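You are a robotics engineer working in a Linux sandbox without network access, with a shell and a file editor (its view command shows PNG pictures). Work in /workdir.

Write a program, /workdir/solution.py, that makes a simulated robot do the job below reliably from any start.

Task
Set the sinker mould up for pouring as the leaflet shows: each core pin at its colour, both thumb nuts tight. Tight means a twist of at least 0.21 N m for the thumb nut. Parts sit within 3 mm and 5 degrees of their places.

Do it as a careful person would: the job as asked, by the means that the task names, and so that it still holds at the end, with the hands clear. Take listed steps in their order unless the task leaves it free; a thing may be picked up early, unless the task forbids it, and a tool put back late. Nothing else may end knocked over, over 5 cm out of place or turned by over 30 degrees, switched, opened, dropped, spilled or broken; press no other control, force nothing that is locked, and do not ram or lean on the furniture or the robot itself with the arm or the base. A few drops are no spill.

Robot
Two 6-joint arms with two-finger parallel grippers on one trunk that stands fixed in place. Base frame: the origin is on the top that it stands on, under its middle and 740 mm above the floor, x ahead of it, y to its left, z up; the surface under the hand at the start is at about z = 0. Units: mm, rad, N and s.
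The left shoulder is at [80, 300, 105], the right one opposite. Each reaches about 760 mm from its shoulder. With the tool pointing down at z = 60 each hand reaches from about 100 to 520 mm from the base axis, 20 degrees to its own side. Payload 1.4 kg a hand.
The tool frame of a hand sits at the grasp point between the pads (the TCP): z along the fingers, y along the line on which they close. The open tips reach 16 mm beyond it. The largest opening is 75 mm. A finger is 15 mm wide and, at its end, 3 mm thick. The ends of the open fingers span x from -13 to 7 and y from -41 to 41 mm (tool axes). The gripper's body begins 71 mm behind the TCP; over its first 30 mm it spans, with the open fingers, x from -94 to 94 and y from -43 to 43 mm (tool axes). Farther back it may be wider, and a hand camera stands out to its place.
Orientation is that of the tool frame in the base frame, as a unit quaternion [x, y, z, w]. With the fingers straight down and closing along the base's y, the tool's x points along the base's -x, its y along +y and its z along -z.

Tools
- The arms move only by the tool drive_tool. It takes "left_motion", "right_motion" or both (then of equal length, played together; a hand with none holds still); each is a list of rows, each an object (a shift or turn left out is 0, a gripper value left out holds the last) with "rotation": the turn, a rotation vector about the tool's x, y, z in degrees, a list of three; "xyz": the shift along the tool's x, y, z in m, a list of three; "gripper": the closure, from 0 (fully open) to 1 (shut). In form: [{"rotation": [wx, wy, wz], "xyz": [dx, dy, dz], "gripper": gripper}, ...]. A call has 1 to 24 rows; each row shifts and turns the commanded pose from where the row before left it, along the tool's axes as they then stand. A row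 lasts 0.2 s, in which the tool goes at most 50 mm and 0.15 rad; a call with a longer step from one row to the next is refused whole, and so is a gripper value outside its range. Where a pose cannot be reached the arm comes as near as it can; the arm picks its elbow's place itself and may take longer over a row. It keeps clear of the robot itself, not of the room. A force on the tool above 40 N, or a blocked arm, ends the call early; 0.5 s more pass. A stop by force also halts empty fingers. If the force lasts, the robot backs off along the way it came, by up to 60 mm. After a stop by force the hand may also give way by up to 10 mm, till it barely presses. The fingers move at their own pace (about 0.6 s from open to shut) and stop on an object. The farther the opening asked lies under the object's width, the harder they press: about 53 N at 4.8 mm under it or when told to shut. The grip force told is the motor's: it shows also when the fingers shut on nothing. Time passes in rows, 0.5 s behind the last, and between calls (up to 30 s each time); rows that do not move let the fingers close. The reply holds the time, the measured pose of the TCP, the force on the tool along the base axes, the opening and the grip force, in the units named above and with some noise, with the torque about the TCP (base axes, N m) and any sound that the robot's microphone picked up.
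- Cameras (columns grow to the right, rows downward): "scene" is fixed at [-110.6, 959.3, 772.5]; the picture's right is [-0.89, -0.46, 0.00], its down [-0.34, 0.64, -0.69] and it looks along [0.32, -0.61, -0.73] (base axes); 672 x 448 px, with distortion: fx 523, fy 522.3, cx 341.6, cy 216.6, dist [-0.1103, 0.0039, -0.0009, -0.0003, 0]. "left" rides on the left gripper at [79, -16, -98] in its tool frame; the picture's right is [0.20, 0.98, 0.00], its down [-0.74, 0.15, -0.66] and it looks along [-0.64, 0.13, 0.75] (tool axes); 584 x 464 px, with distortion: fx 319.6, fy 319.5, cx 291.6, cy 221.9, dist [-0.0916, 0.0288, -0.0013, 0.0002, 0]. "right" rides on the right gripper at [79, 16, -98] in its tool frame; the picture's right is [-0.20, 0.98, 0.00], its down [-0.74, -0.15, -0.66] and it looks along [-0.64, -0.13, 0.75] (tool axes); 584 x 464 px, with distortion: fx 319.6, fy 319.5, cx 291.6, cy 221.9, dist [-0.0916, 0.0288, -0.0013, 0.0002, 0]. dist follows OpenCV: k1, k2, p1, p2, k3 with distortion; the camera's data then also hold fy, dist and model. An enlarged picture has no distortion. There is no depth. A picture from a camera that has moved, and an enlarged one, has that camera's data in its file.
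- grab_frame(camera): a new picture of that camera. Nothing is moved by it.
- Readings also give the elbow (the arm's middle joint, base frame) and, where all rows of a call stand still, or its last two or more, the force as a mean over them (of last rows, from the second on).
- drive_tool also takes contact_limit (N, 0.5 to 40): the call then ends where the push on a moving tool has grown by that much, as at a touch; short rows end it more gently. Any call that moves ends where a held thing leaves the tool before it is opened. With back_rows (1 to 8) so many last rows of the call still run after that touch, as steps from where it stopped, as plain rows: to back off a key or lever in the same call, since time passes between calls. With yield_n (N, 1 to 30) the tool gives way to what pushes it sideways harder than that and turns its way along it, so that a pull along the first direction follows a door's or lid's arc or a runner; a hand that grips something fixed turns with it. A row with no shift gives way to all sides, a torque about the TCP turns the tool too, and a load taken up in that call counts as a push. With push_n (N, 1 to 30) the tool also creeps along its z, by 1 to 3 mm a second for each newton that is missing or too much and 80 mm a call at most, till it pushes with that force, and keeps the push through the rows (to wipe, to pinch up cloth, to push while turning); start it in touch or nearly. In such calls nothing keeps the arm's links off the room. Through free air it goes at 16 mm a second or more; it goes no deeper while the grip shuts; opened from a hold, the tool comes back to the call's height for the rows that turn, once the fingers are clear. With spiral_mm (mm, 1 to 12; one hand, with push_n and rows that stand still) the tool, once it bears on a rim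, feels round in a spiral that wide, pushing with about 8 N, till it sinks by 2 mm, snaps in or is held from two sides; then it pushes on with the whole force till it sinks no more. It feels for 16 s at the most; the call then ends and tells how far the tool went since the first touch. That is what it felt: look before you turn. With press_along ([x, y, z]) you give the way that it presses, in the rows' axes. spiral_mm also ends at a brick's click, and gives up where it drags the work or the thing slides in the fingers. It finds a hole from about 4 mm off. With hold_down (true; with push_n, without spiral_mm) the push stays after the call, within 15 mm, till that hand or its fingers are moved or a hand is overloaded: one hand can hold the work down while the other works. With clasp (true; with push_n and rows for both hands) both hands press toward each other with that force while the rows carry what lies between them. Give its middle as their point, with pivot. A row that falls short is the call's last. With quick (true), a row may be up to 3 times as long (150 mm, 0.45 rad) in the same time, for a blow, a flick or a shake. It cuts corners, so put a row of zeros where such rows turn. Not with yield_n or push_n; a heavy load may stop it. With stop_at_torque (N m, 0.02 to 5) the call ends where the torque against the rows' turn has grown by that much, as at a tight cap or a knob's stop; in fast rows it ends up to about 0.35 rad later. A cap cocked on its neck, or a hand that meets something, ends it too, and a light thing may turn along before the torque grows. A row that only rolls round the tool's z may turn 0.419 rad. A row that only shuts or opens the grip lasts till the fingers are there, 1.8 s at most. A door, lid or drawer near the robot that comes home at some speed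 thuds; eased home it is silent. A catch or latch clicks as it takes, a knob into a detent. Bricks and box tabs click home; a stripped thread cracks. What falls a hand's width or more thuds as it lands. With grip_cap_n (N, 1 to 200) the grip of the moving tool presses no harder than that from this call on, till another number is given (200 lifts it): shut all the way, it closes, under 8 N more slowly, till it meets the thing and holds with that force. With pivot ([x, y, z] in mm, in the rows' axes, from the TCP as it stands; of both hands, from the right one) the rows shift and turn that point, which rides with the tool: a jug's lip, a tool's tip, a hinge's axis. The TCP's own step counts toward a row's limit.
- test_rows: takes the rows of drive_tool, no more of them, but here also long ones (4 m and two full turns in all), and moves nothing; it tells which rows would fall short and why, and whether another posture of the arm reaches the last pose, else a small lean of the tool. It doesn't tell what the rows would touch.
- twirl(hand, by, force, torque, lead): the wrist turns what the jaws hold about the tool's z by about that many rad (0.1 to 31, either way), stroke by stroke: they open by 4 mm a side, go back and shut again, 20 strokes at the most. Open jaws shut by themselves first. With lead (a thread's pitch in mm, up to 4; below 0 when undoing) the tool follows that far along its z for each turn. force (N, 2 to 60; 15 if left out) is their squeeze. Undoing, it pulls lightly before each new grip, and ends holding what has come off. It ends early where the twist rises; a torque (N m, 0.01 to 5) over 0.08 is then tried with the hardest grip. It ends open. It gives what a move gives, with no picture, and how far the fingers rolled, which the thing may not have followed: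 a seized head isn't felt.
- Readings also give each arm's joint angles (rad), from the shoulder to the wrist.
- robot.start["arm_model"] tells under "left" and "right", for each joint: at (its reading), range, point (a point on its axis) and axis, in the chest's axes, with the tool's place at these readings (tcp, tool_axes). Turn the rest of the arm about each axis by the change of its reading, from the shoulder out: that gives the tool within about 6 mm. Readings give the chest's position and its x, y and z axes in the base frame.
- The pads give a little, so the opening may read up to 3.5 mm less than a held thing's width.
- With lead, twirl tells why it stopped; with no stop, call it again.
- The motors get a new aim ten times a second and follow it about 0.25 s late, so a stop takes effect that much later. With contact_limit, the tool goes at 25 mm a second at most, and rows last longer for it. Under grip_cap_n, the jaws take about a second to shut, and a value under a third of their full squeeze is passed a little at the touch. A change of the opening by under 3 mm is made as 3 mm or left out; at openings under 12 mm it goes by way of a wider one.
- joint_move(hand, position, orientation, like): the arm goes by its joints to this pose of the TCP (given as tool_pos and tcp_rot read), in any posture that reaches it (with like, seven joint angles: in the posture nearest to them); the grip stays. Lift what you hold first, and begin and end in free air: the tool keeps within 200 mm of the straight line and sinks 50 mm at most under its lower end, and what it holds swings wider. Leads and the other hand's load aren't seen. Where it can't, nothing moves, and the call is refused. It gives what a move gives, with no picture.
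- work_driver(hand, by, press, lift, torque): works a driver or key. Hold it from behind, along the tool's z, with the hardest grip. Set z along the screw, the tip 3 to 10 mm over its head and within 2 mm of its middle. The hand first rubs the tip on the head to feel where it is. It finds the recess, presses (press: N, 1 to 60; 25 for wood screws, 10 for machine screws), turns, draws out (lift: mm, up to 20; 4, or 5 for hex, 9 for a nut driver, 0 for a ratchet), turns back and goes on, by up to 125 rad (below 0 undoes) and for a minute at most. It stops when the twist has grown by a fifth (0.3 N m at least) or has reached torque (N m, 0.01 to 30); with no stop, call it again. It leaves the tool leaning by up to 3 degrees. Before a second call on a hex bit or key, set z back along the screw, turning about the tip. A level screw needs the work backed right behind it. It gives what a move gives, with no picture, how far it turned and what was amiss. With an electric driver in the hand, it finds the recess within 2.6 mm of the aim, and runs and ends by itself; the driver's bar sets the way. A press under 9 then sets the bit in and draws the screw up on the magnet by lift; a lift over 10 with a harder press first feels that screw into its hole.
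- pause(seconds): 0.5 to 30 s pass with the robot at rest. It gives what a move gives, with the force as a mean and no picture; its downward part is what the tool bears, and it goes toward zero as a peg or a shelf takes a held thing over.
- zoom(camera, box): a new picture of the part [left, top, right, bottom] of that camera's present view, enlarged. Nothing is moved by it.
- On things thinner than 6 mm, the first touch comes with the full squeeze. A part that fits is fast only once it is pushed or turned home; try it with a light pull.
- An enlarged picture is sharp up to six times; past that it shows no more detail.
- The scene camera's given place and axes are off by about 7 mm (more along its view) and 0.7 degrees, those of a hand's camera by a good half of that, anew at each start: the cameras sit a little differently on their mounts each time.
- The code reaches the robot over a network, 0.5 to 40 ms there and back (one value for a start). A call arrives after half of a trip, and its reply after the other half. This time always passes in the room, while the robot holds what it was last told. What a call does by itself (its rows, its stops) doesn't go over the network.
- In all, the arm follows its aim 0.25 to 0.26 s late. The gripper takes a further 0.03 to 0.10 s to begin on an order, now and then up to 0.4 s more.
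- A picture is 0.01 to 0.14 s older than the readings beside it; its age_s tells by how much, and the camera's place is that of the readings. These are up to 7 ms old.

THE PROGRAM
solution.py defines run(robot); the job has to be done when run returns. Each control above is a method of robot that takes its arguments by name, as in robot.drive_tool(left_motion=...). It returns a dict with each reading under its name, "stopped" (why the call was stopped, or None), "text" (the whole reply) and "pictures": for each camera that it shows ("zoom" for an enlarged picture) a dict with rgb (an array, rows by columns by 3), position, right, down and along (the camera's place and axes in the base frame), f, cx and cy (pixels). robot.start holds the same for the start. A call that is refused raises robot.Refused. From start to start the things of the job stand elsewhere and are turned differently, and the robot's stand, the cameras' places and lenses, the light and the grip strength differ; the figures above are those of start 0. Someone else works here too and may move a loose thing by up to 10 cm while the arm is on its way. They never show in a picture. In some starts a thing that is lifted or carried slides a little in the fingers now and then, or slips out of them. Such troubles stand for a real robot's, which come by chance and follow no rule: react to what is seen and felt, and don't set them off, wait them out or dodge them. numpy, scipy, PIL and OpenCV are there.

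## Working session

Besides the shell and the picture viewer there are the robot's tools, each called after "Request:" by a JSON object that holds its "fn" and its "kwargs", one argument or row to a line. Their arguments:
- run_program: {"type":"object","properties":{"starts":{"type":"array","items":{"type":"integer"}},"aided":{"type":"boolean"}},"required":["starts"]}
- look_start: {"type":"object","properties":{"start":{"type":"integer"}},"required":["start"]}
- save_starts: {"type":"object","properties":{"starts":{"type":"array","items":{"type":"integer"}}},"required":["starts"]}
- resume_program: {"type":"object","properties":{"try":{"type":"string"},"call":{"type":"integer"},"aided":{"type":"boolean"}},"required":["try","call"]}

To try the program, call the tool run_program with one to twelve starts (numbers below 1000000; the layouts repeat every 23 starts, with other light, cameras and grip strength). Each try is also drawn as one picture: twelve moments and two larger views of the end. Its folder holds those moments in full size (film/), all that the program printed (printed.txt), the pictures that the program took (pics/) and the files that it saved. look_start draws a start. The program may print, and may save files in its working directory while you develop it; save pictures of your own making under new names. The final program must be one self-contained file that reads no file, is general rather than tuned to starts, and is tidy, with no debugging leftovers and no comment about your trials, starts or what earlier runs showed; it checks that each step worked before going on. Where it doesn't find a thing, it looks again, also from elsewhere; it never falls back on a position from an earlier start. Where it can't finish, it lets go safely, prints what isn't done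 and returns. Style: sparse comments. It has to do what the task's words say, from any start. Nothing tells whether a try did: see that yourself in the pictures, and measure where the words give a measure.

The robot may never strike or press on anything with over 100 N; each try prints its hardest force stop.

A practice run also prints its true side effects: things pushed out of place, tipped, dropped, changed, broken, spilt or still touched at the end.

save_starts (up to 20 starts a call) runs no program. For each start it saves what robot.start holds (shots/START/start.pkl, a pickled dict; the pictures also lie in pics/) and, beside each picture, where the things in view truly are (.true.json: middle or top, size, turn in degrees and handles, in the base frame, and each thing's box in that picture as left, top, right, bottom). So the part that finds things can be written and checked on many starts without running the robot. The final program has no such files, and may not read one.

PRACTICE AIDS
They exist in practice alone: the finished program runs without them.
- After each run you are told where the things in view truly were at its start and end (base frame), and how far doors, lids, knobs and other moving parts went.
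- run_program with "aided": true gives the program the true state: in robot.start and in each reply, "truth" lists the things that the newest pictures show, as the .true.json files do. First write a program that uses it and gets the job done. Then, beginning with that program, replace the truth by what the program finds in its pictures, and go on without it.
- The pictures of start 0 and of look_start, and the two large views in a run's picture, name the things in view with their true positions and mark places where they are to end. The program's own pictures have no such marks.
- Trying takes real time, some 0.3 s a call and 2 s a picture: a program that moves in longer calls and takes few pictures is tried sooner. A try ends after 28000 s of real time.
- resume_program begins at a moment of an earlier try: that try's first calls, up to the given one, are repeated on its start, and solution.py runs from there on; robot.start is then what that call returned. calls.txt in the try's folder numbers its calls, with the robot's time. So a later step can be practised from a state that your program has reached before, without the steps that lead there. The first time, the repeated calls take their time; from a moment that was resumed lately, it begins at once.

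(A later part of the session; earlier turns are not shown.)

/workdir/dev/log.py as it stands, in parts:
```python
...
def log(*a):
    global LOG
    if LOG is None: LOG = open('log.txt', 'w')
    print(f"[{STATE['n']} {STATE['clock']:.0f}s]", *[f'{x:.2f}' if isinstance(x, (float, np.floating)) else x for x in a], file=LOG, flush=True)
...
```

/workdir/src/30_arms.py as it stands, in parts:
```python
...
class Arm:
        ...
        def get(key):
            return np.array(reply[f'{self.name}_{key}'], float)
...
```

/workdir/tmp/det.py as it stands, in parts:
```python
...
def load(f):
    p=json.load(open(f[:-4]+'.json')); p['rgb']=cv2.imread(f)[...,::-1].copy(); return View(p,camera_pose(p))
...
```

```bash
cd /workdir && cat src/20_vision*; cat dev/log.py dev/undo.py tmp/ed.py tmp/off.py
```

```text
# ---------------------------------------------------------------- pictures

OPPONENT = np.array([[.58, 1.1, .6], [.58, -1.1, .6], [.58, 0, -1.2]], np.float32)


def camera_pose(picture):
    axes = np.column_stack([picture['right'], picture['down'], picture['along']])
    return pose(Rotation.from_matrix(axes).as_matrix(), picture['position'])


def sample(image, uv):
    uv = np.clip(uv, -9999, 9999).astype(np.float32)
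    if uv.ndim == 2:
        return sample(image, uv[None])[0]
    return cv2.remap(image, uv, None, cv2.INTER_LINEAR, borderMode=cv2.BORDER_REPLICATE)


def shades(rgb):
    """Log redness, blueness and brightness."""
    r, g, b = np.moveaxis(np.log(np.asarray(rgb, np.float32) + 8), -1, 0)
    return np.stack([r - g, b - (r + g) / 2, (r + g + b) / 3], -1)


def has_tint(shade, tint):
    """Tests shades that are taken relative to the table's wood."""
    red, blue, bright = np.moveaxis(shade, -1, 0)
    return {'red': (red > 0.42) & (blue > -0.3),
            'yellow': (blue < -0.25) & (red > -0.22) & (red < 0.3),
            'blue': (blue > 0.8) & (red < -0.4),
            'grey': (blue > 0.13) & (red < 0.02),
            'brown': (blue < 0.13) & (blue > -0.25) & (red > -0.12) & (red < 0.35),
            'dark wood': (abs(blue) < 0.2) & (red > 0.02) & (red < 0.35) & (bright < -0.08),
            'wood': (abs(blue) < 0.13) & (abs(red) < 0.1)}[tint]


def edge_field(image, mask, blur):
    """Edge directions as doubled angles, of length near 1 on clear edges."""
    image = cv2.GaussianBlur(image, (0, 0), blur)
    gx, gy = cv2.Sobel(image, -1, 1, 0, scale=0.125), cv2.Sobel(image, -1, 0, 1, scale=0.125)
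    xx, yy, xy = (np.einsum('ijk,ijk->ij', a, b) for a, b in ((gx, gx), (gy, gy), (gx, gy)))
    floor = 9 * np.median((xx + yy)[mask]) + 1 / blur ** 2 if mask.any() else 1.
    return (np.dstack([xx - yy, 2 * xy]) * (mask / (xx + yy + floor))[..., None]).astype(np.float32)


def doubled(n):
    return np.column_stack([n[:, 0] ** 2 - n[:, 1] ** 2, 2 * n[:, 0] * n[:, 1]])


class View:
    """A picture, with the pose of its camera and a mask of what the robot leaves open."""

    def __init__(self, picture, T, camera='scene', q=None):
        self.rgb, self.T, self.camera, self.q = picture['rgb'], T, camera, q
        self.size = np.array(self.rgb.shape[1::-1])
        self.f = np.array([picture['f'], picture.get('fy', picture['f'])])
        self.centre = np.array([picture['cx'], picture['cy']])
        self.dist = np.array(picture.get('dist', np.zeros(5)), float)
        self.wood = np.zeros(3)
        self.open = np.ones(self.rgb.shape[:2], np.uint8)
        self.image = cv2.GaussianBlur(self.rgb.astype(np.float32), (0, 0), 0.7) @ OPPONENT
        self.grain = float(np.median(norm(self.image[::3, 2:] - self.image[::3, :-2]))) / 2

    @property
    def eye(self):
        return self.T[:3, 3]

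    def project(self, points):
        P = (np.asarray(points, float) - self.eye) @ self.T[:3, :3]
        depth = np.maximum(P[..., 2], 1.)
        x, y = P[..., 0] / depth, P[..., 1] / depth
        k1, k2, p1, p2, k3 = self.dist
        r = np.minimum(x * x + y * y, 2.)
        gain = 1 + r * (k1 + r * (k2 + r * k3)) + np.clip(2 * (p1 * y + p2 * x), -0.01, 0.01)
        return np.stack([x * gain + p2 * r, y * gain + p1 * r], -1) * self.f + self.centre

    def ray(self, uv):
        K = np.array([[self.f[0], 0, self.centre[0]], [0, self.f[1], self.centre[1]], [0, 0, 1]])
        flat = cv2.undistortPoints(np.array(uv, float).reshape(1, 1, 2), K, self.dist)
        return self.T[:3, :3] @ unit(np.append(flat, 1))

    def at_height(self, uv, z):
        ray = self.ray(uv)
        return self.eye + ray * (z - self.eye[2]) / min(ray[2], -0.02)

    def scale(self, points):
        """Pixels to the mm at these points."""
        return self.f[0] / np.maximum((points - self.eye) @ self.T[:3, 2], 1.)

    def shows(self, uv, border=3):
        shown = np.all((uv > border) & (uv < self.size - 1 - border), -1)
        u, v = uv[shown].astype(int).T
        shown[shown] = self.open[v, u] > 0
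        return shown

    def steep(self, points):
        return unit(self.eye - points)[..., 2] > 0.42

    def sees(self, points):
        return self.shows(self.project(points), 12) & self.steep(points)

    def copy(self):
        twin = copy(self)
        twin.open = self.open.copy()
        return twin

    def paint(self, mask, points, margin, value):
        """Fills in the convex body that these points span."""
        points = points[(points - self.eye) @ self.T[:3, 2] > 10]
        if len(points) > 1:
            outline = cv2.convexHull(np.clip(self.project(points), -2e4, 2e4).astype(np.int32))
            cv2.fillConvexPoly(mask, outline, value)
            rim = int(2 * margin * np.median(self.scale(points)))
            cv2.polylines(mask, [outline], True, value, int(np.clip(rim, 1, 600)))

    def hide(self, points, margin):
        self.paint(self.open, points, margin, 0)

    def shade_map(self):
        return shades(cv2.GaussianBlur(self.rgb, (0, 0), 1.2)) - self.wood.astype(np.float32)

    def shade(self, points):
        uv = self.project(points)
        shown = self.shows(uv)
        return shades(np.median(sample(self.rgb, uv[shown] if shown.any() else uv), 0)) - self.wood

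    def blobs(self, tint, z, smallest, largest):
        """Centre and long axis, at height z, of each patch of that tint and area."""
        mask = has_tint(self.shade_map(), tint)
        n, labels, stats, centres = cv2.connectedComponentsWithStats(mask * self.open)
        for i in range(1, n):
            if stats[i, 4] < 12:
                continue
            centre = self.at_height(centres[i], z)
            if smallest < stats[i, 4] / self.scale(centre) ** 2 < largest:
                spread = np.cov(np.nonzero(labels == i)[::-1])
                yield centre, self.at_height(centres[i] + np.linalg.eigh(spread)[1][:, 1], z) - centre

    def trace(self, shape, T):
        """Points on the edges of a shape, with their pixels and the normals there."""
        E = shape(apply(inv(T), self.eye))
        uv = self.project(apply(T, E[:, :3]))
        along = unit(self.project(apply(T, E[:, :3] + 0.1 * E[:, 3:])) - uv)
        return E[:, :3], uv, along[:, ::-1] * (1, -1)

    def edges_near(self, uv, normal, reach):
        """Offsets and strengths (0 to 1) of the edges that cross each normal."""
        steps = np.arange(-np.ceil(reach) - 2, np.ceil(reach) + 2.1, 0.5)
        spots = uv[:, None] + steps[:, None] * normal[:, None]
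        along = (normal[:, ::-1] * (1, -1))[:, None]
        profile = sum(sample(self.image, spots + k * along) for k in (-1.6, 0, 1.6)) / 3
        slope = norm(profile[:, 4:] - profile[:, :-4]) / 2
        a, b, c = slope[:, :-2], slope[:, 1:-1], slope[:, 2:]
        peak = (b >= a) & (b > c)
        offset = steps[3:-3] + peak * 0.25 * (a - c) / np.minimum(a - 2 * b + c, -1e-6)
        return offset, peak * b * b / (b * b + (1.6 * self.grain + 0.6) ** 2)


def fit(view, shape, T, expected, doubt, reach):
    """Draws a shape onto the picture's edges. Gives its pose, a score and its covariance."""
    prior = np.linalg.inv(doubt)
    scale = view.scale(T[:3, 3])
    sharp = max(0.6, 0.13 * scale)
    for span in np.geomspace(max(reach, 3 * sharp), 3 * sharp, 3):
        points, uv, normal = view.trace(shape, T)
        shown = view.shows(uv)
        if shown.sum() < 12:
            return expected, 0., doubt
        points, uv, normal = points[shown], uv[shown], normal[shown]
        offsets, strengths = view.edges_near(uv, normal, span)
        P = apply(T, points)
        slide = np.column_stack([((view.project(P + d) - uv) * normal).sum(1) * 100
                                 for d in np.eye(3) * 0.01])
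        J = np.hstack([slide, np.cross(P - T[:3, 3], slide)])
        rows = np.arange(len(uv))
        for width in np.geomspace(span / 1.5, span / 3, 3):
            gaps = offsets - ((view.project(apply(T, points)) - uv) * normal).sum(1)[:, None]
            weights = strengths * np.exp(-0.5 * (gaps / width) ** 2)
            best = weights.argmax(1)
            weighted = J.T * weights[rows, best] / sharp ** 2
            cov = np.linalg.inv(weighted @ J + prior)
            T = moved(T, cov @ (weighted @ gaps[rows, best] - prior @ between(expected, T)))
    return T, weights[rows, best].sum() / max(len(rows), 0.4 * len(shown)), cov


def clarity(view, shape, T):
    """How well the picture's edges bear out what it shows of a shape."""
    _, uv, normal = view.trace(shape, T)
    shown = view.shows(uv)
    if shown.sum() < 6:
        return 0.3
    sharp = max(0.9, 0.25 * view.scale(T[:3, 3]))
    offsets, strengths = view.edges_near(uv[shown], normal[shown], 2 * sharp)
    return (strengths * np.exp(-0.5 * (offsets / sharp) ** 2)).max(1).mean()


def spread(level, height, tilt, turn):
    return np.diag(np.square([level, level, height, tilt, tilt, turn]))


def locate(view, name, T, doubt, reach, turns=(0.,), shape=None):
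    """Finds a thing within reach of the pose T."""
    shape, tell = shape or KINDS[name].shape, KINDS[name].tell
    scale = view.scale(T[:3, 3])
    step = max(1., reach * scale / 22, 0.3 * scale)
    field = edge_field(view.image, view.open > 0, max(1., 0.6 * step))
    ticks = np.arange(0, reach * scale + step, step)
    shifts = np.array(list(product(np.r_[-ticks[:0:-1], ticks], repeat=2)), np.float32)
    middle = view.project(T[:3, 3])
    guesses = []
    for turn in turns:
        guess = moved(T, (0, 0, 0, 0, 0, turn))
        _, uv, normal = view.trace(shape, guess)
        spots = np.clip(uv, -9999, 9999).astype(np.float32)[:, None] + shifts
        match = np.einsum('ijk,ik->j', cv2.remap(field, spots, None, cv2.INTER_NEAREST),
                          doubled(normal))
        for _ in range(3):
            i = match.argmax()
            swing = rot(np.cross(view.ray(middle), view.ray(middle + shifts[i])))
            guesses.append((match[i], pose(swing, view.eye - swing @ view.eye) @ guess))
            match[norm(shifts - shifts[i]) < 2.5 * step] = -np.inf
    guesses.sort(key=lambda g: -g[0])
    fits = [Thing(name, *fit(view, shape, g, T, doubt, 3 * step)) for _, g in guesses[:5]]
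    for thing in fits if tell else ():
        thing.score = np.sqrt(thing.score * clarity(view, tell, thing.T))
    return max(fits, key=lambda thing: thing.score)


def outlines(view, name, area, cell, turns, least):
    """Poses at which the top face of a kind of thing matches the picture, best first."""
    kind = KINDS[name]
    z = kind.rest + kind.outline[:, 2].mean()
    shown = area[view.shows(view.project(area + z * UP), 0)]
    if len(shown) < 4:
        return []
    low, high = shown.min(0) - 30, shown.max(0) + 30
    x, y = np.meshgrid(np.arange(low[0], high[0], cell), np.arange(low[1], high[1], cell))
    uv = view.project(np.dstack([x, y, z + 0 * x]))
    smooth = cv2.GaussianBlur(view.image, (0, 0), max(0.3, 0.4 * cell * np.median(view.scale(shown))))
    field = edge_field(sample(smooth, uv), view.shows(uv), 1.)
    half = int(norm(kind.outline[:, :2]).max() / cell) + 2
    scores = []
    for turn in turns:
        u, v, _ = np.round(kind.outline[:, :3] @ rz(turn).T / cell + half).astype(int).T
        kernel = np.zeros((2 * half + 1, 2 * half + 1, 2), np.float32)
        np.add.at(kernel, (v, u), -doubled(kind.outline[:, 3:] @ rz(turn).T) / len(u))
        scores.append(sum(cv2.filter2D(field[..., i], -1, kernel[..., i],
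                                       borderType=cv2.BORDER_CONSTANT) for i in (0, 1)))
    best, which = np.max(scores, 0), np.argmax(scores, 0)
    peaks = np.argwhere((best > least) & (best == ndimage.maximum_filter(best, 9)))
    return [pose(rz(turns[which[i, j]]), (x[i, j], y[i, j], kind.rest))
            for i, j in sorted(peaks, key=lambda p: -best[p[0], p[1]])[:150]]


def looks_right(view, name, T):
    kind = KINDS[name]
    on_side = name == 'dowel' and abs(T[2, 2]) < 0.5
    skin = line((-5, 0, -12), (-5, 0, 12), 6)[:, :3] if on_side else kind.skin
    return bool(has_tint(view.shade(apply(T, skin)), kind.tint))


def on_table(view, name, T):
    """Whether wood shows round a thing, unlike round the drawings on a leaflet."""
    reach = KINDS[name].solids[0][3:6].max() + 15
    uv = view.project(ring(reach, 0, 40, T[:2, 3])[:, :3])
    wood = has_tint(shades(sample(view.rgb, uv)) - view.wood, 'brown')[view.shows(uv)]
    return wood.sum() > 0.3 * len(wood)


def find_large(view, name, area):
    """The best match for a board, the mould or its top half; or None."""
    whole = 2 * np.pi if name == 'mould' else np.pi
    guesses = [T for T in outlines(view, name, area, 3., np.arange(0, whole, 0.05), 0.15)
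               if looks_right(view, name, T) and on_table(view, name, T)][:7]
    if name != 'mould':
        guesses += [T @ pose(rz(np.pi)) for T in guesses]
    found = [locate(view, name, T, spread(20, 3, 0.015, 0.1), 8, (-0.03, 0, 0.03)) for T in guesses]
    return max(found, key=lambda thing: thing.score, default=None)


def find_small(view, area):
    """Dowels, core pins, spacers and nuts."""
    found = []
    for name in ROUND:
        found += [locate(view, name, T, spread(10, 0.5, 0.01, 0.01), 2)
                  for T in outlines(view, name, area, 0.8, [0.], 0.35)[:12] if looks_right(view, name, T)]
    for colour in COLOURS:
        for centre, axis in view.blobs(colour, 6.5, 150, 900):
            found += [locate(view, colour, lying(way * unit(axis) + slope * UP, centre),
                             spread(10, 1, 0.04, 0.3), 5, np.arange(-0.4, 0.41, 0.04))
                      for way in (-1, 1) for slope in (0, 0.14)]
    for centre, axis in view.blobs('grey', 8, 50, 450):
        found.append(locate(view, 'dowel', lying(axis, centre - 3 * UP), spread(10, 0.5, 0.01, 0.3),
                            8, np.arange(-0.6, 0.61, 0.12)))
    return [thing for thing in found if looks_right(view, thing.name, thing.T)]




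# ================================================================ development only
import pickle, time, traceback, functools
np.set_printoptions(precision=2, suppress=True, linewidth=200)
LOG = None; T0 = time.time(); CALLS = []; PICS = []; TRUTH = {}; STATE = {'clock': 0, 'n': 0}
def log(*a):
    global LOG
    if LOG is None: LOG = open('log.txt', 'w')
    print(f"[{STATE['n']} {STATE['clock']:.0f}s]", *[f'{x:.2f}' if isinstance(x, (float, np.floating)) else x for x in a], file=LOG, flush=True)
class Rec:
    def __init__(s, robot): s.r = robot; s.start = robot.start; s.Refused = robot.Refused
    def __getattr__(s, name):
        def f(**k):
            STATE['n'] += 1
            try: r = getattr(s.r, name)(**k)
            except s.Refused as e:
                log('REFUSED', name, str(e)[:300]); raise
            STATE['clock'] = r.get('clock', STATE['clock']); STATE['last'] = r
            odd = [l for l in r.get('text', '').split('\n') if 'sound' in l.lower() or 'heard' in l.lower()]
            if odd: log('SOUND', odd)
            if r.get('stopped'): log('STOPPED', name, r['stopped'])
            CALLS.append((STATE['n'], name, k, {a: b for a, b in r.items() if a != 'pictures'}))
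            return r
        return f
_take = Eyes.view
def take(self, camera, picture):
    v = _take(self, camera, picture); v.n = STATE['n']
    if picture is self.lenses[camera]: return v
    PICS.append(dict(n=v.n, camera=camera, T=v.T.copy(), wood=v.wood, q={a.name: a.q.copy() for a in self.rig.arms.values()},
                     width={a.name: a.width for a in self.rig.arms.values()}, errors=self.rig.errors.copy()))
    return v
Eyes.view = take
def extra(job): pass
def show(t):
    return 'None' if t is None else f"{t.name}{t.at.round(1)} z{t.T[:3,2].round(2)} s{t.score:.2f}"
def after(cls, name, fn):
    old = getattr(cls, name)
    def new(self, *a, **k):
        try: r = old(self, *a, **k)
        except Trouble as e:
            log('TROUBLE in', name, e); raise
        fn(self, r, *a, **k); return r
    setattr(cls, name, new)
after(Scout, 'see_mould', lambda s, r, v, *a: log('see_mould', v.camera, *(('None',) if r is None else (r.score, between(s.mould.T, r.T) * np.repeat([1, 57.3], 3)))))
after(Scout, 'go', lambda s, r, arm, q, *a, **k: log('go', arm.name, arm.tool()[:3, 3].round(), arm.q, 'err', between(arm.tool(q), arm.tool())[:3].round(1)))
def dump(job):
    h = np.clip(job.world.height, 0, 300) / 300 * 255
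    im = cv2.resize(cv2.applyColorMap(h.astype(np.uint8), cv2.COLORMAP_TURBO), None, fx=4, fy=4, interpolation=cv2.INTER_NEAREST)
    for t in job.world.things:
        for b in t.kind.solids:
            P = (apply(t.T, hull(b))[:, :2] - GRID[0, 0, :2] + 5) * .4
            cv2.polylines(im, [cv2.convexHull(P[:, ::-1].astype(np.int32))], True, (255, 255, 255), 1)
    cv2.imwrite('map.png', im[::-1, ::-1])
    pickle.dump(dict(calls=CALLS, pics=PICS, things=[(t.name, t.T, t.score, t.placed) for t in job.world.things], height=job.world.height, bare=job.world.bare,
                     start={k: v for k, v in job.robot.start.items() if k != 'pictures'}, errors=job.rig.errors, cov=job.rig.cov, first=job.rig.first, sightings=job.rig.sightings), open('log.pkl', 'wb'))
    log('real', time.time() - T0, 'cpu', time.process_time())
DEG = np.repeat([1, 57.3], 3)
after(Scout, 'examine', lambda s, r, c, g, reach: log('examine', c, show(g), '->', show(r)))
after(Carrier, 'choose', lambda s, r, slots: log('plan', show(r[0]), r[1].at, r[2].room.arm.name, r[2].cost, 'slack', r[2].room.slack, 'z', r[2].pick[:3, 2], 'q', r[2].room.arm.joints(r[2].pick), 'stop', None if r[2].stop is None else r[2].stop[:2, 3]))
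after(Carrier, 'see_load', lambda s, r, arm, *a, **k: log('load', r.score, 'w', arm.width, arm.hold[:3, 3], arm.hold[:3, 2].round(3).tolist()))
after(Arm, 'glide', lambda s, r, T, *a, **k: log('  glide z', T[2, 3], 'miss', r, a[1:], k.get('press', ''), 'F', STATE['last'][s.name + '_wrist_force']))
after(Arm, 'press', lambda s, r, T, p, f: log('  press z', T[2, 3], 'miss', r, f, 'F', STATE['last'][s.name + '_wrist_force']))
after(Job, 'survey', lambda s, r: [log('have', show(t)) for t in s.world.things])
after(Job, 'read_marks', lambda s, r: log('marks', r))
def before(cls, name, fn):
    old = getattr(cls, name)
    def new(self, *a, **k):
        fn(self, *a, **k); return old(self, *a, **k)
    setattr(cls, name, new)
_sp = Job.see_placed
def sp(s, arm, thing, slot):
    try: return _sp(s, arm, thing, slot)
    finally: log('placed', slot.name, s.dev[0], s.dev[1] * DEG)
Job.see_placed = sp
before(Job, 'install', lambda s, slots: log('=====', [t.name for t in slots]))
after(Job, 'install', lambda s, r, slots: log('DONE'))
for m in ('insert', 'tighten', 'push_home', 'put_aside'): after(Job, m, lambda *a: None)
before(Job, 'free_hands', lambda s: log('MISHAP free_hands'))
before(Job, 'lose', lambda s, t: log('LOSE', show(t)))
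before(Job, 'look_for', lambda s, n: log('LOOK_FOR', n))
before(Job, 'lay_down', lambda s, arm, p: log('LAY', arm.load.name, p[:3, 3], p[:3, 2]))
before(Job, 'push_home', lambda s, arm, t, f: log('PUSH_HOME', f))
before(Job, 'calibrate', lambda s, arm: log('CALIBRATE', arm.name))
after(Job, 'stroke', lambda s, r, arm, arc: log('stroke', r, len(arc), 'q6', arc[0][5], arm.q[5], arc[-1][5], 'off', arm.tool()[:3, 3] - arm.tool(arc[0])[:3, 3], 'twists', [c[3][arm.name + '_ft_torque'][2] for c in CALLS[-6:]]))
after(Arm, 'wring', lambda s, r, p, t: log('  wr', s.twist, np.degrees(heading(s.tool()[:, 0])), STATE['last'][s.name + '_wrist_force'], np.degrees(s.aim - s.q)[5]))
after(Job, 'wring', lambda s, r, *a: log('wring', r))
def run(robot):
    job = Job(Rec(robot))
    try: job.work(); extra(job)
    except Exception: log(traceback.format_exc()); print('CRASH')
    dump(job)
def extra(job):
    if job.undone(): return
    arm = job.ready[0]
    for slot in job.steps['thumb nuts']:
        hold = holds('nut')[0]; T = job.mould.T @ slot.T
        arc = job.arc(arm, shift(*T[:3, 3]), hold); q = arc[len(arc) // 2]
        job.go(arm, above(arm, arm.tool(q), 35), opening('nut'), 1)
        arm.settle(arm.tool(q), hold[:3, 3], 1.)
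        arm.grip(0, grip_cap_n=10); arm.grip(0, grip_cap_n=200); arm.relax()
        log('UNDO')
        for _ in range(30): arm.wring(T[:3, 3], -0.12)
        arm.relax()
        log('REDO')
        for _ in range(40):
            arm.wring(T[:3, 3], 0.12)
            if arm.twist > 0.42: break
        arm.relax(); arm.grip(opening('nut')); job.rise(arm, 45)
    job.rest(arm)
def sub(f,*pairs):
    import glob
    f=glob.glob('/workdir/src/'+f+'*')[0] if f[0].isdigit() else '/workdir/'+f
    s=open(f).read()
    for a,b in zip(pairs[::2],pairs[1::2]):
        if isinstance(a,tuple):
            assert s.count(a[0])==1,(f,a,s.count(a[0])); i=s.index(a[0]); j=s.index(a[1],i+1) if a[1] else len(s); s=s[:i]+b+s[j:]
        else:
            assert s.count(a)==1,(f,a,s.count(a)); s=s.replace(a,b)
    open(f,'w').write(s)
import glob,json,pickle,sys,time
for f in sorted(glob.glob('/workdir/src/*.py')): exec(compile(open(f).read(),f,'exec'))
np.set_printoptions(precision=2,suppress=True,linewidth=190)
def pic(f):
    p=json.load(open(f[:-4]+'.json')); p['rgb']=cv2.imread(f)[...,::-1].copy(); return p
class Run:
    def __init__(s,d):
        s.d=d; s.L=pickle.load(open(d+'/log.pkl','rb')); s.pics={p['n']:p for p in s.L['pics']}
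        fs=sorted(f for f in glob.glob(d+'/pics/*.png') if '/000_' not in f); fs.sort(key=lambda f:int(f.split('/')[-1].split('_')[0]))
        s.files=dict(zip(sorted(s.pics),fs))
        first=next(c[3] for c in s.L['calls'] if 'left_tool_pos' in c[3])
        class R: start=dict(first,pictures={c:pic(f'{d}/pics/000_{c}.png') for c in('scene','left','right')}); Refused=KeyError
        if 'start' in s.L: R.start.update(s.L['start'])
        s.robot=R(); s.rig=Rig(s.robot); s.eyes=Eyes(s.robot,s.rig); s.rig.errors[:]=s.L['errors']; [a.refit() for a in s.rig.arms.values()]; s.rig.first=s.L['first']; s.rig.cov=s.L['cov']
        s.things=[Thing(n,T,sc,None,p) for n,T,sc,p in s.L['things']]
    def view(s,n):
        p=s.pics[n]; s.rig.errors[:]=p['errors']; [a.refit() for a in s.rig.arms.values()]
        for k,a in s.rig.arms.items(): a.q=p['q'][k]; a.width=p['width'][k]
        if p['camera'] in SIDES:
            a=s.rig.arms[p['camera']]; a.mount=inv(a.tool())@p['T']@inv(nudge(a.error[12:]))
        v=s.eyes.view(p['camera'],pic(s.files[n])); v.wood=p['wood']; v.n=n; return v
    def seeing(s,P,least=0):
        out=[]
        for n,p in s.pics.items():
            j=json.load(open(s.files[n][:-4]+'.json')); c=apply(inv(p['T']),P); uv=c[:2]/c[2]*j['f']+[j['cx'],j['cy']]
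            if c[2]>0 and 60<uv[0]<520 and 60<uv[1]<400 and j['f']/c[2]>least: out.append((n,round(j['f']/c[2],1)))
        return out
def draw(v,shape,T,col=(0,255,0),im=None):
    im=v.rgb.copy() if im is None else im
    _,uv,_=v.trace(shape,T)
    for p,sh in zip(uv,v.shows(uv)):
        if abs(p).max()<5000: cv2.circle(im,tuple((p*8).round().astype(int)),8,col if sh else (255,0,255),-1,cv2.LINE_AA,3)
    return im
def save(ims,cols=3,sc=1,f='/workdir/tmp/m.png'):
    ims=[cv2.resize(i,None,fx=sc,fy=sc,interpolation=cv2.INTER_AREA) for i in ims]
    h=max(i.shape[0] for i in ims); w=max(i.shape[1] for i in ims); M=np.zeros((-(-len(ims)//cols)*h,min(cols,len(ims))*w,3),np.uint8)
    for k,i in enumerate(ims): M[k//cols*h:k//cols*h+i.shape[0],k%cols*w:k%cols*w+i.shape[1]]=i
    cv2.imwrite(f,M[...,::-1])
def joint_log(r,name='left'):
    a=r.rig.arms[name]; T=None; out=[]
    for n,c,k,rep in r.L['calls']:
        if c=='joint_move' and k['hand']==name: T=pose(Rotation.from_quat(k['orientation']).as_matrix(),k['position']); Ts=[T]
        elif c=='drive_tool' and name+'_motion' in k and T is not None:
            Ts=[]
            for w in k[name+'_motion']: T=T@pose(rot(np.radians(w['rotation'])),np.array(w['xyz'])*1000); Ts.append(T)
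        else: continue
        a.read(rep); out.append((n,np.array([solve_joints(a.side,inv(a.foot)@t) for t in Ts]),a.q.copy(),rep))
    return out
import re
def examined(d, names, least=0.0, cam=None):
    r=Run(d); out=[]
    for l in open(d+'/log.txt'):
        m=re.match(r'\[(\d+) .*examine (\w+) (\w+)\[(.*?)\] z\[(.*?)\] s(\S+) -> \w+\[(.*?)\] z\[(.*?)\] s(\S+)',l)
        if m and m[3] in names and float(m[9])>=least and (cam is None or m[2] in cam):
            f=lambda s:np.array(s.split(),float)
            mk=lambda p,z: pose(rot(np.cross(UP,unit(z))),p) if z[2]>.8 else lying(z,p)
            out.append((r,int(m[1]),m[3],mk(f(m[4]),f(m[5])),mk(f(m[7]),f(m[8])),float(m[9])))
    return out
def job_of(d):
    r=Run(d); j=Job(r.robot); L=r.L
    j.rig.errors[:]=L['errors']; [a.refit() for a in j.arms]; j.rig.first=L['first']; j.rig.cov=L['cov']; j.rig.sightings=L['sightings']
    j.world.things=r.things; j.world.height=L['height']; j.world.bare=L['bare']; j.world.surveyed=True
    j.mould=j.world.named('mould')[0]; j.ready=[a for a in j.arms if j.rig.count(a.name)>=7]
    for a in j.arms:
        for c in L['calls'][::-1]:
            if a.name+'_joint angles' in c[3]: a.read(c[3]); break
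    return j
```

```bash
cd /workdir && cat tmp/lay.py; python tmp/lay.py | cut -c1-260 | head -60; cat tmp/caps.py | head -60; ls runs | tr '\n' ' '
```

```text
import json,glob
for s in range(0,26):
    th={}
    for c in ['scene','left','right']:
        for t in json.load(open(f'shots/{s}/pics/000_{c}.true.json'))['things']:
            th[(t['name'],tuple(t['centre']))]=t
    cam=json.load(open(f'shots/{s}/pics/000_scene.json'))
    print('==',s,cam['position'],cam['f'])
    print('; '.join(f"{t['name'].replace('steel ','').replace(' core pin','').replace('sinker mould ','')} {[int(v) for v in t['centre']]} {int(t['yaw'])}"+(f" T{t['tilt']}" if t['tilt'] else '') for k,t in sorted(th.items()) if any(w in t['name'] for w in ['steel','core','mould','thumb','board'])))
== 0 [-110.6, 959.3, 772.5] 523.0
blue [273, 537, 15] -87; mould top [384, 224, 8] 81; red [79, 460, 6] 133; leaflet [551, 434, 133] -88; dowel [99, 586, 14] -172; dowel [318, 629, 14] -160; spacer [68, 132, 5] 43; spacer [340, 357, 5] 159; thumb nut [224, 159, 8] -119; thumb nut [279, 192, 8]
== 1 [-130.5, 301.0, 1086.6] 470.0
blue [276, 449, 15] -92; mould top [391, 138, 8] -108; pin board [323, 447, 10] -92; red [274, 405, 14] -92; leaflet [566, 265, 133] -90; dowel [117, 480, 14] -62; dowel [173, 259, 14] -174; spacer [156, 218, 5] 37; spacer [384, 307, 5] -158; thumb nut [184, 3
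== 2 [-199.3, 132.3, 1113.2] 553.6
blue [93, 502, 6] 14; mould top [398, 346, 8] -93; red [191, 453, 8] -146 T2; leaflet [573, 379, 133] -92; dowel [245, 620, 22] 94; dowel [278, 477, 5] 180 T90; spacer [383, 213, 5] 11; spacer [435, 156, 5] 113; thumb nut [225, 213, 8] -112; thumb nut [265, 15
== 3 [34.6, -156.1, 1057.5] 535.5
blue [106, 0, 6] 178; mould top [335, 312, 8] -9; peg board [354, -290, 17] -90; pin board [357, 197, 10] -90; red [270, 80, 15] -5; dowel [394, 14, 14] -106; dowel [551, 277, 14] 30; spacer [452, 12, 5] -78; spacer [492, 69, 5] -160; thumb nut [410, -214, 8] 
== 4 [-266.2, 735.9, 918.1] 498.7
blue [355, 634, 6] -81; mould top [398, 315, 8] 85; red [173, 576, 9] -118 T3; leaflet [581, 400, 133] -89; small ring [207, -170, 5] -90; dowel [201, 448, 14] 30; dowel [448, 646, 14] 53; spacer [123, 477, 5] 74; spacer [170, 311, 5] 98; thumb nut [274, 207, 
== 5 [-249.2, 870.6, 825.1] 525.4
blue [113, 559, 6] -106; mould top [396, 366, 8] 79; red [174, 430, 8] -121 T2; leaflet [564, 395, 133] -90; dowel [163, 499, 14] -103; dowel [385, 678, 14] -175; spacer [313, 130, 5] 51; spacer [400, 168, 5] 43; thumb nut [255, 194, 8] -115; thumb nut [406, 2
== 6 [-20.1, 993.0, 839.1] 552.5
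blue [126, 612, 9] -92 T3; mould top [334, 383, 8] -79; peg board [254, 110, 17] -90; red [6, 451, 6] 94; leaflet [528, 416, 133] -92; dowel [250, 701, 14] -77; dowel [269, 585, 22] 63; spacer [99, 413, 5] 25; spacer [306, 181, 5] -86; thumb nut [183, 241, 8] 
== 7 [-155.0, 1691.7, 1010.6] 563.7
blue [167, 578, 15] -103; mould top [399, 358, 8] -92; red [206, 387, 15] 172; leaflet [561, 385, 133] -93; dowel [140, 356, 14] -170; dowel [234, 538, 22] -68; spacer [288, 187, 5] -169; spacer [411, 209, 5] 175; thumb nut [130, 209, 8] -5; thumb nut [358, 21
== 8 [-157.8, 407.1, 866.8] 502.0
blue [56, 105, 6] 84; mould top [426, -1, 8] -98; peg board [354, -290, 17] -90; pin board [357, 197, 10] -90; red [222, 76, 9] 87 T9; dowel [222, 0, 14] -125; spacer [132, -46, 5] 42; spacer [494, -124, 5] 115; thumb nut [196, -184, 8] 104; thumb nut [424, -1
== 9 [-107.0, -523.2, 785.8] 563.7
blue [194, 359, 9] 27 T118; mould top [399, 134, 8] 66; pin board [307, 347, 10] -90; red [192, 260, 7] 115 T51; dowel [281, 468, 14] -148; dowel [421, 259, 14] 137; spacer [48, -74, 5] -141; spacer [431, -1, 5] -44; thumb nut [137, 84, 8] 129; thumb nut [239,
== 10 [-131.5, -456.1, 768.1] 563.7
blue [210, 241, 14] 107; mould top [436, -42, 8] -77; peg board [354, -290, 17] -90; pin board [307, 190, 10] -96; red [179, 135, 8] -22 T2; dowel [225, 296, 14] 11; dowel [487, 189, 14] -22; spacer [240, 61, 5] -144; spacer [330, -125, 5] -82; thumb nut [270,
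== 11 [-514.3, 1028.9, 993.1] 563.7
blue [89, 615, 6] -10; mould top [408, 373, 8] -93; red [196, 499, 8] -74 T2; leaflet [567, 384, 133] -91; small ring [207, -170, 5] -90; dowel [174, 422, 14] 146; dowel [316, 390, 22] 45; spacer [401, 147, 5] 64; thumb nut [271, 169, 8] -31; thumb nut [412, 2
== 12 [-349.2, 1013.6, 740.6] 550.6
blue [1, 520, 6] 11; mould top [331, 404, 8] -93; peg board [254, 110, 17] -90; red [160, 503, 10] -41 T12; leaflet [530, 426, 133] -91; dowel [211, 319, 22] -65; dowel [395, 472, 14] 171; spacer [246, 216, 5] 46; spacer [403, 541, 5] -83; thumb nut [254, 283,
== 13 [-88.0, 816.1, 913.5] 441.8
blue [168, 565, 10] 101 T10; mould top [392, 387, 8] 66; peg board [304, 60, 17] -90; pin board [307, 547, 10] -90; red [231, 470, 7] 3 T90; leaflet [568, 376, 133] -90; dowel [155, 465, 14] 145; dowel [260, 603, 22] 25; spacer [422, 208, 5] -33; thumb nut [34
== 14 [127.8, -518.2, 845.3] 563.7
blue [221, 166, 10] -57 T4; mould top [446, -60, 8] 70; peg board [354, -290, 17] -90; pin board [330, 193, 10] -90; red [150, 62, 6] 130; dowel [431, 309, 14] 77; dowel [473, 153, 14] 68; spacer [399, 80, 5] -20; spacer [487, -195, 5] 71; thumb nut [202, -43,
== 15 [89.9, 1005.2, 531.1] 518.9
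blue [108, 473, 6] 70; mould top [389, 270, 8] -82; pin board [307, 447, 10] -90; red [260, 403, 14] -90; leaflet [581, 260, 133] -90; dowel [409, 469, 22] 34; dowel [458, 259, 14] -7; spacer [167, 119, 5] -102; spacer [356, 72, 5] -7; thumb nut [218, 82, 8] -
== 16 [-101.7, 55.2, 632.3] 381.3
blue [161, 438, 6] 156; mould top [406, 233, 8] -94; pin board [308, 479, 10] -91; red [260, 435, 14] -91; dowel [124, 255, 14] 147; dowel [347, 475, 22] 168; spacer [176, 185, 5] -94; spacer [328, 326, 5] -138; thumb nut [261, 91, 8] -156; thumb nut [426, 58,
== 17 [-64.9, -364.6, 909.7] 563.7
blue [260, 447, 15] -90; mould top [419, 192, 8] 100; pin board [307, 447, 10] -90; red [195, 354, 9] 170 T9; leaflet [581, 260, 133] -90; dowel [343, 396, 22] 16; dowel [345, 164, 14] -91; spacer [269, 41, 5] -130; spacer [386, 346, 5] 132; thumb nut [164, 14
== 18 [-246.3, 749.7, 892.8] 547.4
blue [228, 597, 14] -67; mould top [381, 387, 8] 94; peg board [304, 60, 17] -90; red [134, 500, 6] 53; leaflet [575, 394, 133] -88; small ring [207, -170, 5] -90; dowel [368, 221, 14] 116; spacer [304, 220, 5] -173; spacer [442, 371, 5] -63; thumb nut [227, 2
== 19 [-161.0, -415.2, 888.8] 563.7
blue [288, 262, 6] -85; mould top [324, 104, 8] -78; pin board [296, 332, 10] -96; red [77, 95, 6] 8; dowel [392, 115, 14] 32; dowel [430, 335, 5] 82 T90; spacer [365, -20, 5] 48; spacer [402, 26, 5] -28; thumb nut [278, -103, 8] -65; thumb nut [303, -48, 8] -
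== 20 [-221.2, 753.0, 901.0] 505.5
blue [193, 547, 14] 92; mould top [405, 356, 8] 85; red [210, 470, 14] 143; leaflet [568, 408, 133] -92; small ring [207, -170, 5] -90; dowel [201, 248, 14] -3; dowel [389, 638, 14] 125; spacer [85, 180, 5] -101; spacer [92, 465, 5] -75; thumb nut [416, 215, 8
== 21 [-189.4, -343.5, 871.2] 563.7
mould top [373, 164, 8] 87; pin board [322, 363, 10] -108; red [264, 335, 14] -108; dowel [130, 274, 14] -137; dowel [401, 26, 14] -3; spacer [160, 108, 5] -7; spacer [431, 217, 5] -80; thumb nut [294, 17, 8] -82; thumb nut [399, -19, 8] -127; yellow [277, 442
== 22 [-42.2, -386.1, 888.1] 563.7
blue [259, 316, 15] -93; mould top [354, 127, 8] -92; pin board [306, 313, 10] -93; red [245, 221, 6] -97; dowel [130, 103, 14] -89; dowel [295, 115, 14] 34; spacer [269, -73, 5] 25; spacer [323, -102, 5] -29; thumb nut [185, -36, 8] 38; thumb nut [308, -23, 8
== 23 [-269.5, 1099.5, 1094.5] 563.7
blue [273, 537, 15] -87; mould top [384, 224, 8] 81; red [79, 460, 6] 133; leaflet [551, 434, 133] -88; dowel [99, 586, 14] -172; dowel [318, 629, 14] -160; spacer [68, 132, 5] 43; spacer [340, 357, 5] 159; thumb nut [224, 159, 8] -119; thumb nut [279, 192, 8]
== 24 [-312.7, 122.9, 1404.6] 563.7
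blue [276, 449, 15] -92; mould top [391, 138, 8] -108; pin board [323, 447, 10] -92; red [274, 405, 14] -92; leaflet [566, 265, 133] -90; dowel [117, 480, 14] -62; dowel [173, 259, 14] -174; spacer [156, 218, 5] 37; spacer [384, 307, 5] -158; thumb nut [184, 3
== 25 [-249.2, 943.6, 690.9] 482.7
blue [93, 502, 6] 14; mould top [398, 346, 8] -93; red [191, 453, 8] -146 T2; leaflet [573, 379, 133] -92; dowel [245, 620, 22] 94; dowel [278, 477, 5] 180 T90; spacer [383, 213, 5] 11; spacer [435, 156, 5] 113; thumb nut [225, 213, 8] -112; thumb nut [265, 15
from off import *
from scipy.optimize import minimize
D=[(x,w) for g,w in (('019',75),('020',28)) for d in sorted(glob.glob(f'runs/{g}_*')) for x in pickle.load(open(d+'/probe.pkl','rb'))]
print('gripper rows matter',sum(('every' in x[2])!=('every' in x[3]) for x,w in D if w==28 and x[3]))
D=[(SIDES[n],q,'every row' in t,w) for (n,q,t,_),w in D if 'every row' in t or 'no clear posture' in t and 'body' in t]
side=np.array([d[0] for d in D]); ok=np.array([d[2] for d in D]); wid=np.array([d[3] for d in D]); F=np.array([links(d[0],d[1]) for d in D])
# capsules: a, b, r
HANDC=np.array([(88,-19,-105,88,-19,-120,16),(0,0,-115,70,-12,-110,16),(-44,0,-110,-44,0,-170,40),(-10,-25,-85,-10,25,-85,22),(-75,-25,-85,-75,25,-85,22),
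   (0,2,5,-10,7,-60,14),(-5,7,-61,-75,7,-61,25),(0,-2,5,-10,-7,-60,14),(-5,-7,-61,-75,-7,-61,25)],float)
MIR=np.array([1,1,0,0,0,0,0,0,0]); JAW=np.array([0,0,0,0,0,1,1,-1,-1])
BODY=np.array([(0,-69,29,0,69,29,46),(18,-10,-6,18,10,-6,48),(-3,0,20,-5,0,200,46),(0,0,20,0,0,60,45),(-5,0,85,-73,0,300,30)],float); FR=[-1,0,1,-2,-2]
def prep(F,side):
    Ti=np.linalg.inv(F[:,-1]); Wd=np.tile(np.eye(4),(len(F),1,1)); Wd[:,0,3]=-60; Wd[:,1,3]=-300*side
    return np.stack([Ti@(Wd if k==-2 else np.eye(4) if k==-1 else F[:,k]) for k in FR],1)
def ev(x,A,side,wid,y=None,tau=1):
    X=x.reshape(-1,7); B,H=X[:len(FR)],X[len(FR):]; R,t=A[...,:3,:3],A[...,:3,3]
    b0,b1=[(np.einsum('nbij,bj->nbi',R,B[:,s:s+3])+t)[:,:,None] for s in (0,3)]
    S=np.ones((len(A),len(H),3)); S[...,1]=np.where(MIR,side[:,None],1); O=np.zeros_like(S); O[...,1]=JAW*wid[:,None]/2
    h0,h1=[(H[:,s:s+3]*S+O)[:,None] for s in (0,3)]
    d1,d2,r=b1-b0,h1-h0,b0-h0; dot=lambda a,b:(a*b).sum(-1)
    a,e,f,c,b=dot(d1,d1)+1e-6,dot(d2,d2)+1e-6,dot(d2,r),dot(d1,r),dot(d1,d2)
    s=np.clip((b*f-c*e)/(a*e-b*b+1e-6),0,1); u=np.clip((b*s+f)/e,0,1); s=np.clip((b*u-c)/a,0,1)
    d=r+s[...,None]*d1-u[...,None]*d2; n=norm(d)+1e-9; g=n-B[:,6,None]-H[:,6]; gm=g.min((1,2))
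    if y is None: return gm,g.reshape(len(g),-1).argmin(1)
    w=np.exp(-(g-gm[:,None,None])/min(tau,2)); w/=w.sum((1,2),keepdims=True); z=-y*gm/tau; sg=1/(1+np.exp(-np.clip(z,-50,50)))
    l=-np.log(1-sg+.002); w*=(-y/tau*sg*(1-sg)/(1-sg+.002))[:,None,None]; v=d*(w/n)[...,None]
    gB=np.c_[np.einsum('nbi,nbij->bj',(v*(1-s)[...,None]).sum(2),R),np.einsum('nbi,nbij->bj',(v*s[...,None]).sum(2),R),-w.sum((0,2))]
    gH=np.c_[-((v*(1-u)[...,None]).sum(1)*S).sum(0),-((v*u[...,None]).sum(1)*S).sum(0),-w.sum((0,1))]
    return l.sum(),np.r_[gB.ravel(),gH.ravel()]
A=prep(F,side); x0=np.r_[BODY.ravel(),HANDC.ravel()]; x=x0.copy(); y=np.where(ok,1.,-1)
for tau in (5,2,1,.5):
    m=abs(ev(x,A,side,wid)[0])<8+6*tau
    def f(x):
        l,g=ev(x,A[m],side[m],wid[m],y[m],tau); return l+.003*((x-x0)**2).sum(),g+.006*(x-x0)
    x=minimize(f,x,jac=True,method='L-BFGS-B',options=dict(maxiter=120)).x
    g,a=ev(x,A,side,wid); print(tau,m.sum(),'wrong',((g>0)!=ok).sum(),np.sort(g[ok])[[0,5,20]],np.sort(g[~ok])[[-20,-5,-1]],flush=True)
nh=len(HANDC); X=x.reshape(-1,7).round().astype(int); near=abs(g)<5; bad=(g>0)!=ok
for i,b in enumerate(X): 
    mm=a//nh==i if i<len(FR) else a%nh==i-len(FR); print(b.tolist(),(mm&near).sum(),(mm&bad).sum())
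QS=[([0.04,-0.31,2.39,0.92,1.56,-0.04],12),([0.92,-0.42,2.37,1.38,1.66,-0.53],28),([-0.26,-0.2,2.4,1.4,1.32,0.52],28),([0.12,-0.27,2.4,1.43,1.21,0.37],28),([0.94,-0.44,2.41,1.32,1.66,-0.48],28),([1.36,-0.21,2.42,1.37,1.84,-0.46],28),([-0.45,-0.32,2.37,1.06,1.56,-0.41],12),([-1.26,-0.68,2.53,1.26,1.57,1.41],31),([-1.78,-0.32,2.5,1.27,1.21,0.75],31),([-0.24,-0.42,2.45,1.25,1.71,-0.48],28)]
sd=np.ones(len(QS)); print(ev(x,prep(np.array([links(1,q) for q,_ in QS]),sd),sd,np.array([w for _,w in QS])))
002_start1 004_start3 005_start3 006_start10 007_start10 008_start10 009_start11 009_start12 009_start14 009_start15 009_start16 009_start19 009_start2 009_start21 009_start3 009_start5 009_start7 009_start9 010_start1 010_start12 010_start3 010_start9 011_start17 011_start5 012_start10 012_start17 012_start5 013_start10 013_start17 014_start11 014_start17 014_start4 014_start5 015_start11 015_start17 015_start5 016_start17 016_start5 016_start8 017_start17 017_start5 018_start1 018_start10 018_start12 018_start14 018_start16 018_start19 018_start2 018_start3 018_start6 018_start7 018_start8 018_start9 019_start1 019_start2 019_start3 020_start3 020_start8 
```

```bash
cd /workdir && cat dev/probe.py; cat > tmp/t.py <<'E'
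import pickle,glob,re,collections
C=collections.Counter(); ex={}
for d in sorted(glob.glob('runs/019_*')+glob.glob('runs/020_*')):
    for x in pickle.load(open(d+'/probe.pkl','rb')):
        k=re.sub(r'-?[\d.]+','#',x[2]); C[k]+=1; ex[k]=x[2]
for k,n in C.most_common(12): print(n,ex[k][:420])
L=pickle.load(open('runs/018_start16/log.pkl','rb'))
n=0
for c in L['calls']:
    if 'body' in c[3].get('text',''):
        n+=1
        if n<3: print(c[0],c[3].keys(),c[3]['text'][:700])
E
python tmp/t.py; grep -h -i "keys" runs/019_start1/log.txt | head -3
```

```text
def run(robot):
    rig = Rig(robot); rng = np.random.default_rng(int(abs(sum(robot.start['left_tool_pos'])) * 10)); out = []; t0 = time.time()
    for a in rig.arms.values(): a.jump(raised(a, a.q, 200)); a.follow([np.r_[0, FOLDED[1:]]], .7, 28)
    while time.time() - t0 < 600:
        arm = rig.arms[rng.choice(['left', 'right'])]
        kind = rng.random()
        if kind < .7:
            a, r = rng.uniform(-1.3, 1.9) * arm.side, rng.uniform(55, 185); p = arm.foot[:3, 3] + r * rz(a)[:, 0]
        else:
            a, r = rng.uniform(-.6, 1.9) * arm.side, rng.uniform(50, 140); p = r * rz(a)[:, 0]
        p[2] = 10 + 200 * rng.random() ** 2.5
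        T = pose(rot(rz(rng.uniform(0, 7))[:, 0] * rng.uniform(0, .85) * rng.random() ** .5) @ rz(rng.uniform(0, 6.3)) @ DOWN, p)
        q = arm.joints(T)
        if q is None or abs(q[5]) > 1.95: continue
        if norm(apply(inv(arm.foot) @ T, (0, 0, -100))[:2]) < 60: continue
        path = [arm.q, raised(arm, np.r_[q[0], arm.q[1:5], q[5]], 200), raised(arm, q, p[2] + 100), raised(arm, q, p[2] + 40), q]
        Ts = [arm.nominal(x) for x in path]
        rows = [{'xyz': (S[:3, 3] / 1000).tolist(), 'rotation': np.degrees(rotvec(S[:3, :3])).tolist()} for S in (inv(A) @ B for A, B in zip(Ts, Ts[1:]))]
        try: r = robot.test_rows(**{arm.name + '_motion': rows})
        except robot.Refused as e: r = {'text': 'REFUSED ' + str(e)}
        out.append((arm.name, q, r['text'], robot.test_rows(**{arm.name + '_motion': [dict(w, gripper=0.) for w in rows]})['text'] if len(out) < 150 else None))
    pickle.dump(out, open('probe.pkl', 'wb')); print(len(out))
13942 every row is in reach
1422 right hand would fall short: row 3, 4 (row 3: the arm would meet the robot's body; short by 33.0 mm and 0.105 rad; no clear posture reaches the last pose from here)
1390 left hand would fall short: row 3, 4 (row 3: the arm would meet the robot's body; short by 17.0 mm and 0.087 rad; no clear posture reaches the last pose from here)
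1230 left hand would fall short: row 3, 4 (row 3: the arm would meet the robot's body; short by 50.0 mm and 0.157 rad; no clear posture reaches the last pose from here; it does with the tool turned by [0.105, 0.209, -0.105] rad about the base axes)
1211 right hand would fall short: row 3, 4 (row 3: the arm would meet the robot's body; short by 4.0 mm and 0.0 rad; no clear posture reaches the last pose from here; it does with the tool turned by [-0.14, 0.209, -0.035] rad about the base axes)
967 left hand would fall short: row 4 (row 4: the arm would meet the robot's body; short by 26.0 mm and 0.017 rad; no clear posture reaches the last pose from here; it does with the tool turned by [0.105, 0.506, 0.017] rad about the base axes)
904 left hand would fall short: row 2, 3, 4 (row 2: the arm would meet the robot's body; short by 108.0 mm and 0.506 rad; no clear posture reaches the last pose from here)
889 right hand would fall short: row 2, 3, 4 (row 2: the arm would meet the robot's body; short by 19.0 mm and 0.052 rad; no clear posture reaches the last pose from here)
887 right hand would fall short: row 4 (row 4: the arm would meet the robot's body; short by 33.0 mm and 0.017 rad; no clear posture reaches the last pose from here; it does with the tool turned by [0.262, -0.017, 0.0] rad about the base axes)
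460 left hand would fall short: row 1, 2, 3, 4 (row 1: joint 4 at its end (1 is at the shoulder); short by 307.0 mm and 2.566 rad; no clear posture reaches the last pose from here)
456 right hand would fall short: row 1, 2, 3, 4 (row 1: joint 4 at its end (1 is at the shoulder); short by 306.0 mm and 0.75 rad; no clear posture reaches the last pose from here)
399 left hand would fall short: row 1, 2, 3, 4 (row 1: joint 4 at its end (1 is at the shoulder); short by 362.0 mm and 2.391 rad; another posture of the arm reaches the last pose)
234 dict_keys(['stopped', 'text', 'clock', 'left_tool_pos', 'left_tcp_rot', 'left_wrist_force', 'left_ft_torque', 'left_gripper_width', 'left_gripper_force', 'left_joint angles', 'left_elbow', 'left hand out of reach, approached as far as the arm can', 'right_tool_pos', 'right_tcp_rot', 'right_wrist_force', 'right_ft_torque', 'right_gripper_width', 'right_gripper_force', 'right_joint angles', 'right_elbow', "left joints allow a turn about the tool's z of", 'chest position', 'chest axes', 'head pan, tilt', 'stops so far', 'stopped in row 11 (left hand)']) clock: 503.7
left_tool_pos: [137.0, 258.6, 84.6]
left_tcp_rot: [0.664, 0.74, 0.061, -0.086]
left_wrist_force: [-1.5, 0.7, -1.3]
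left_ft_torque: [-0.02, -0.01, 0.01]
left_gripper_width: 27.6
left_gripper_force: 0.1
left_joint angles: [0.925, -0.419, 0.0, 2.37, 1.382, 1.658, -0.529]
left_elbow: [7.1, 369.8, 345.9]
left hand out of reach, approached as far as the arm can: row 10 (row 10: the arm would meet the robot's body; short by 5.0 mm and 0.035 rad)
right_tool_pos: [260.5, -302.7, 273.0]
right_tcp_rot: [0.002, 0.956, -0.003, 0.295]
right_wrist_force: [0.0, -0.2, 0.2]
right_ft_torque: [-0.03, 0.01, 0.01]
right_gripper_width: 75.0
right_gripper_force: 0.0
right_joint angles: [-0.014, -0.463,
240 dict_keys(['stopped', 'text', 'clock', 'left_tool_pos', 'left_tcp_rot', 'left_wrist_force', 'left_ft_torque', 'left_gripper_width', 'left_gripper_force', 'left_joint angles', 'left_elbow', 'left hand out of reach, approached as far as the arm can', 'right_tool_pos', 'right_tcp_rot', 'right_wrist_force', 'right_ft_torque', 'right_gripper_width', 'right_gripper_force', 'right_joint angles', 'right_elbow', "left joints allow a turn about the tool's z of", 'chest position', 'chest axes', 'head pan, tilt', 'stops so far']) clock: 515.8
left_tool_pos: [135.3, 252.7, 93.0]
left_tcp_rot: [-0.287, 0.954, -0.02, -0.087]
left_wrist_force: [-0.7, 1.2, -0.7]
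left_ft_torque: [-0.04, 0.03, -0.03]
left_gripper_width: 27.6
left_gripper_force: 0.2
left_joint angles: [0.065, -0.485, 0.0, 2.361, 1.415, 1.473, 0.642]
left_elbow: [-43.1, 306.9, 339.0]
left hand out of reach, approached as far as the arm can: row 1 (row 1: the arm would meet the robot's body; short by 6.0 mm and 0.017 rad)
right_tool_pos: [260.5, -302.8, 273.0]
right_tcp_rot: [0.002, 0.956, -0.003, 0.295]
right_wrist_force: [-0.2, 1.1, 0.3]
right_ft_torque: [0.01, 0.01, -0.01]
right_gripper_width: 75.0
right_gripper_force: 0.1
right_joint angles: [-0.014, -0.46grep: runs/019_start1/log.txt: No such file or directory
```

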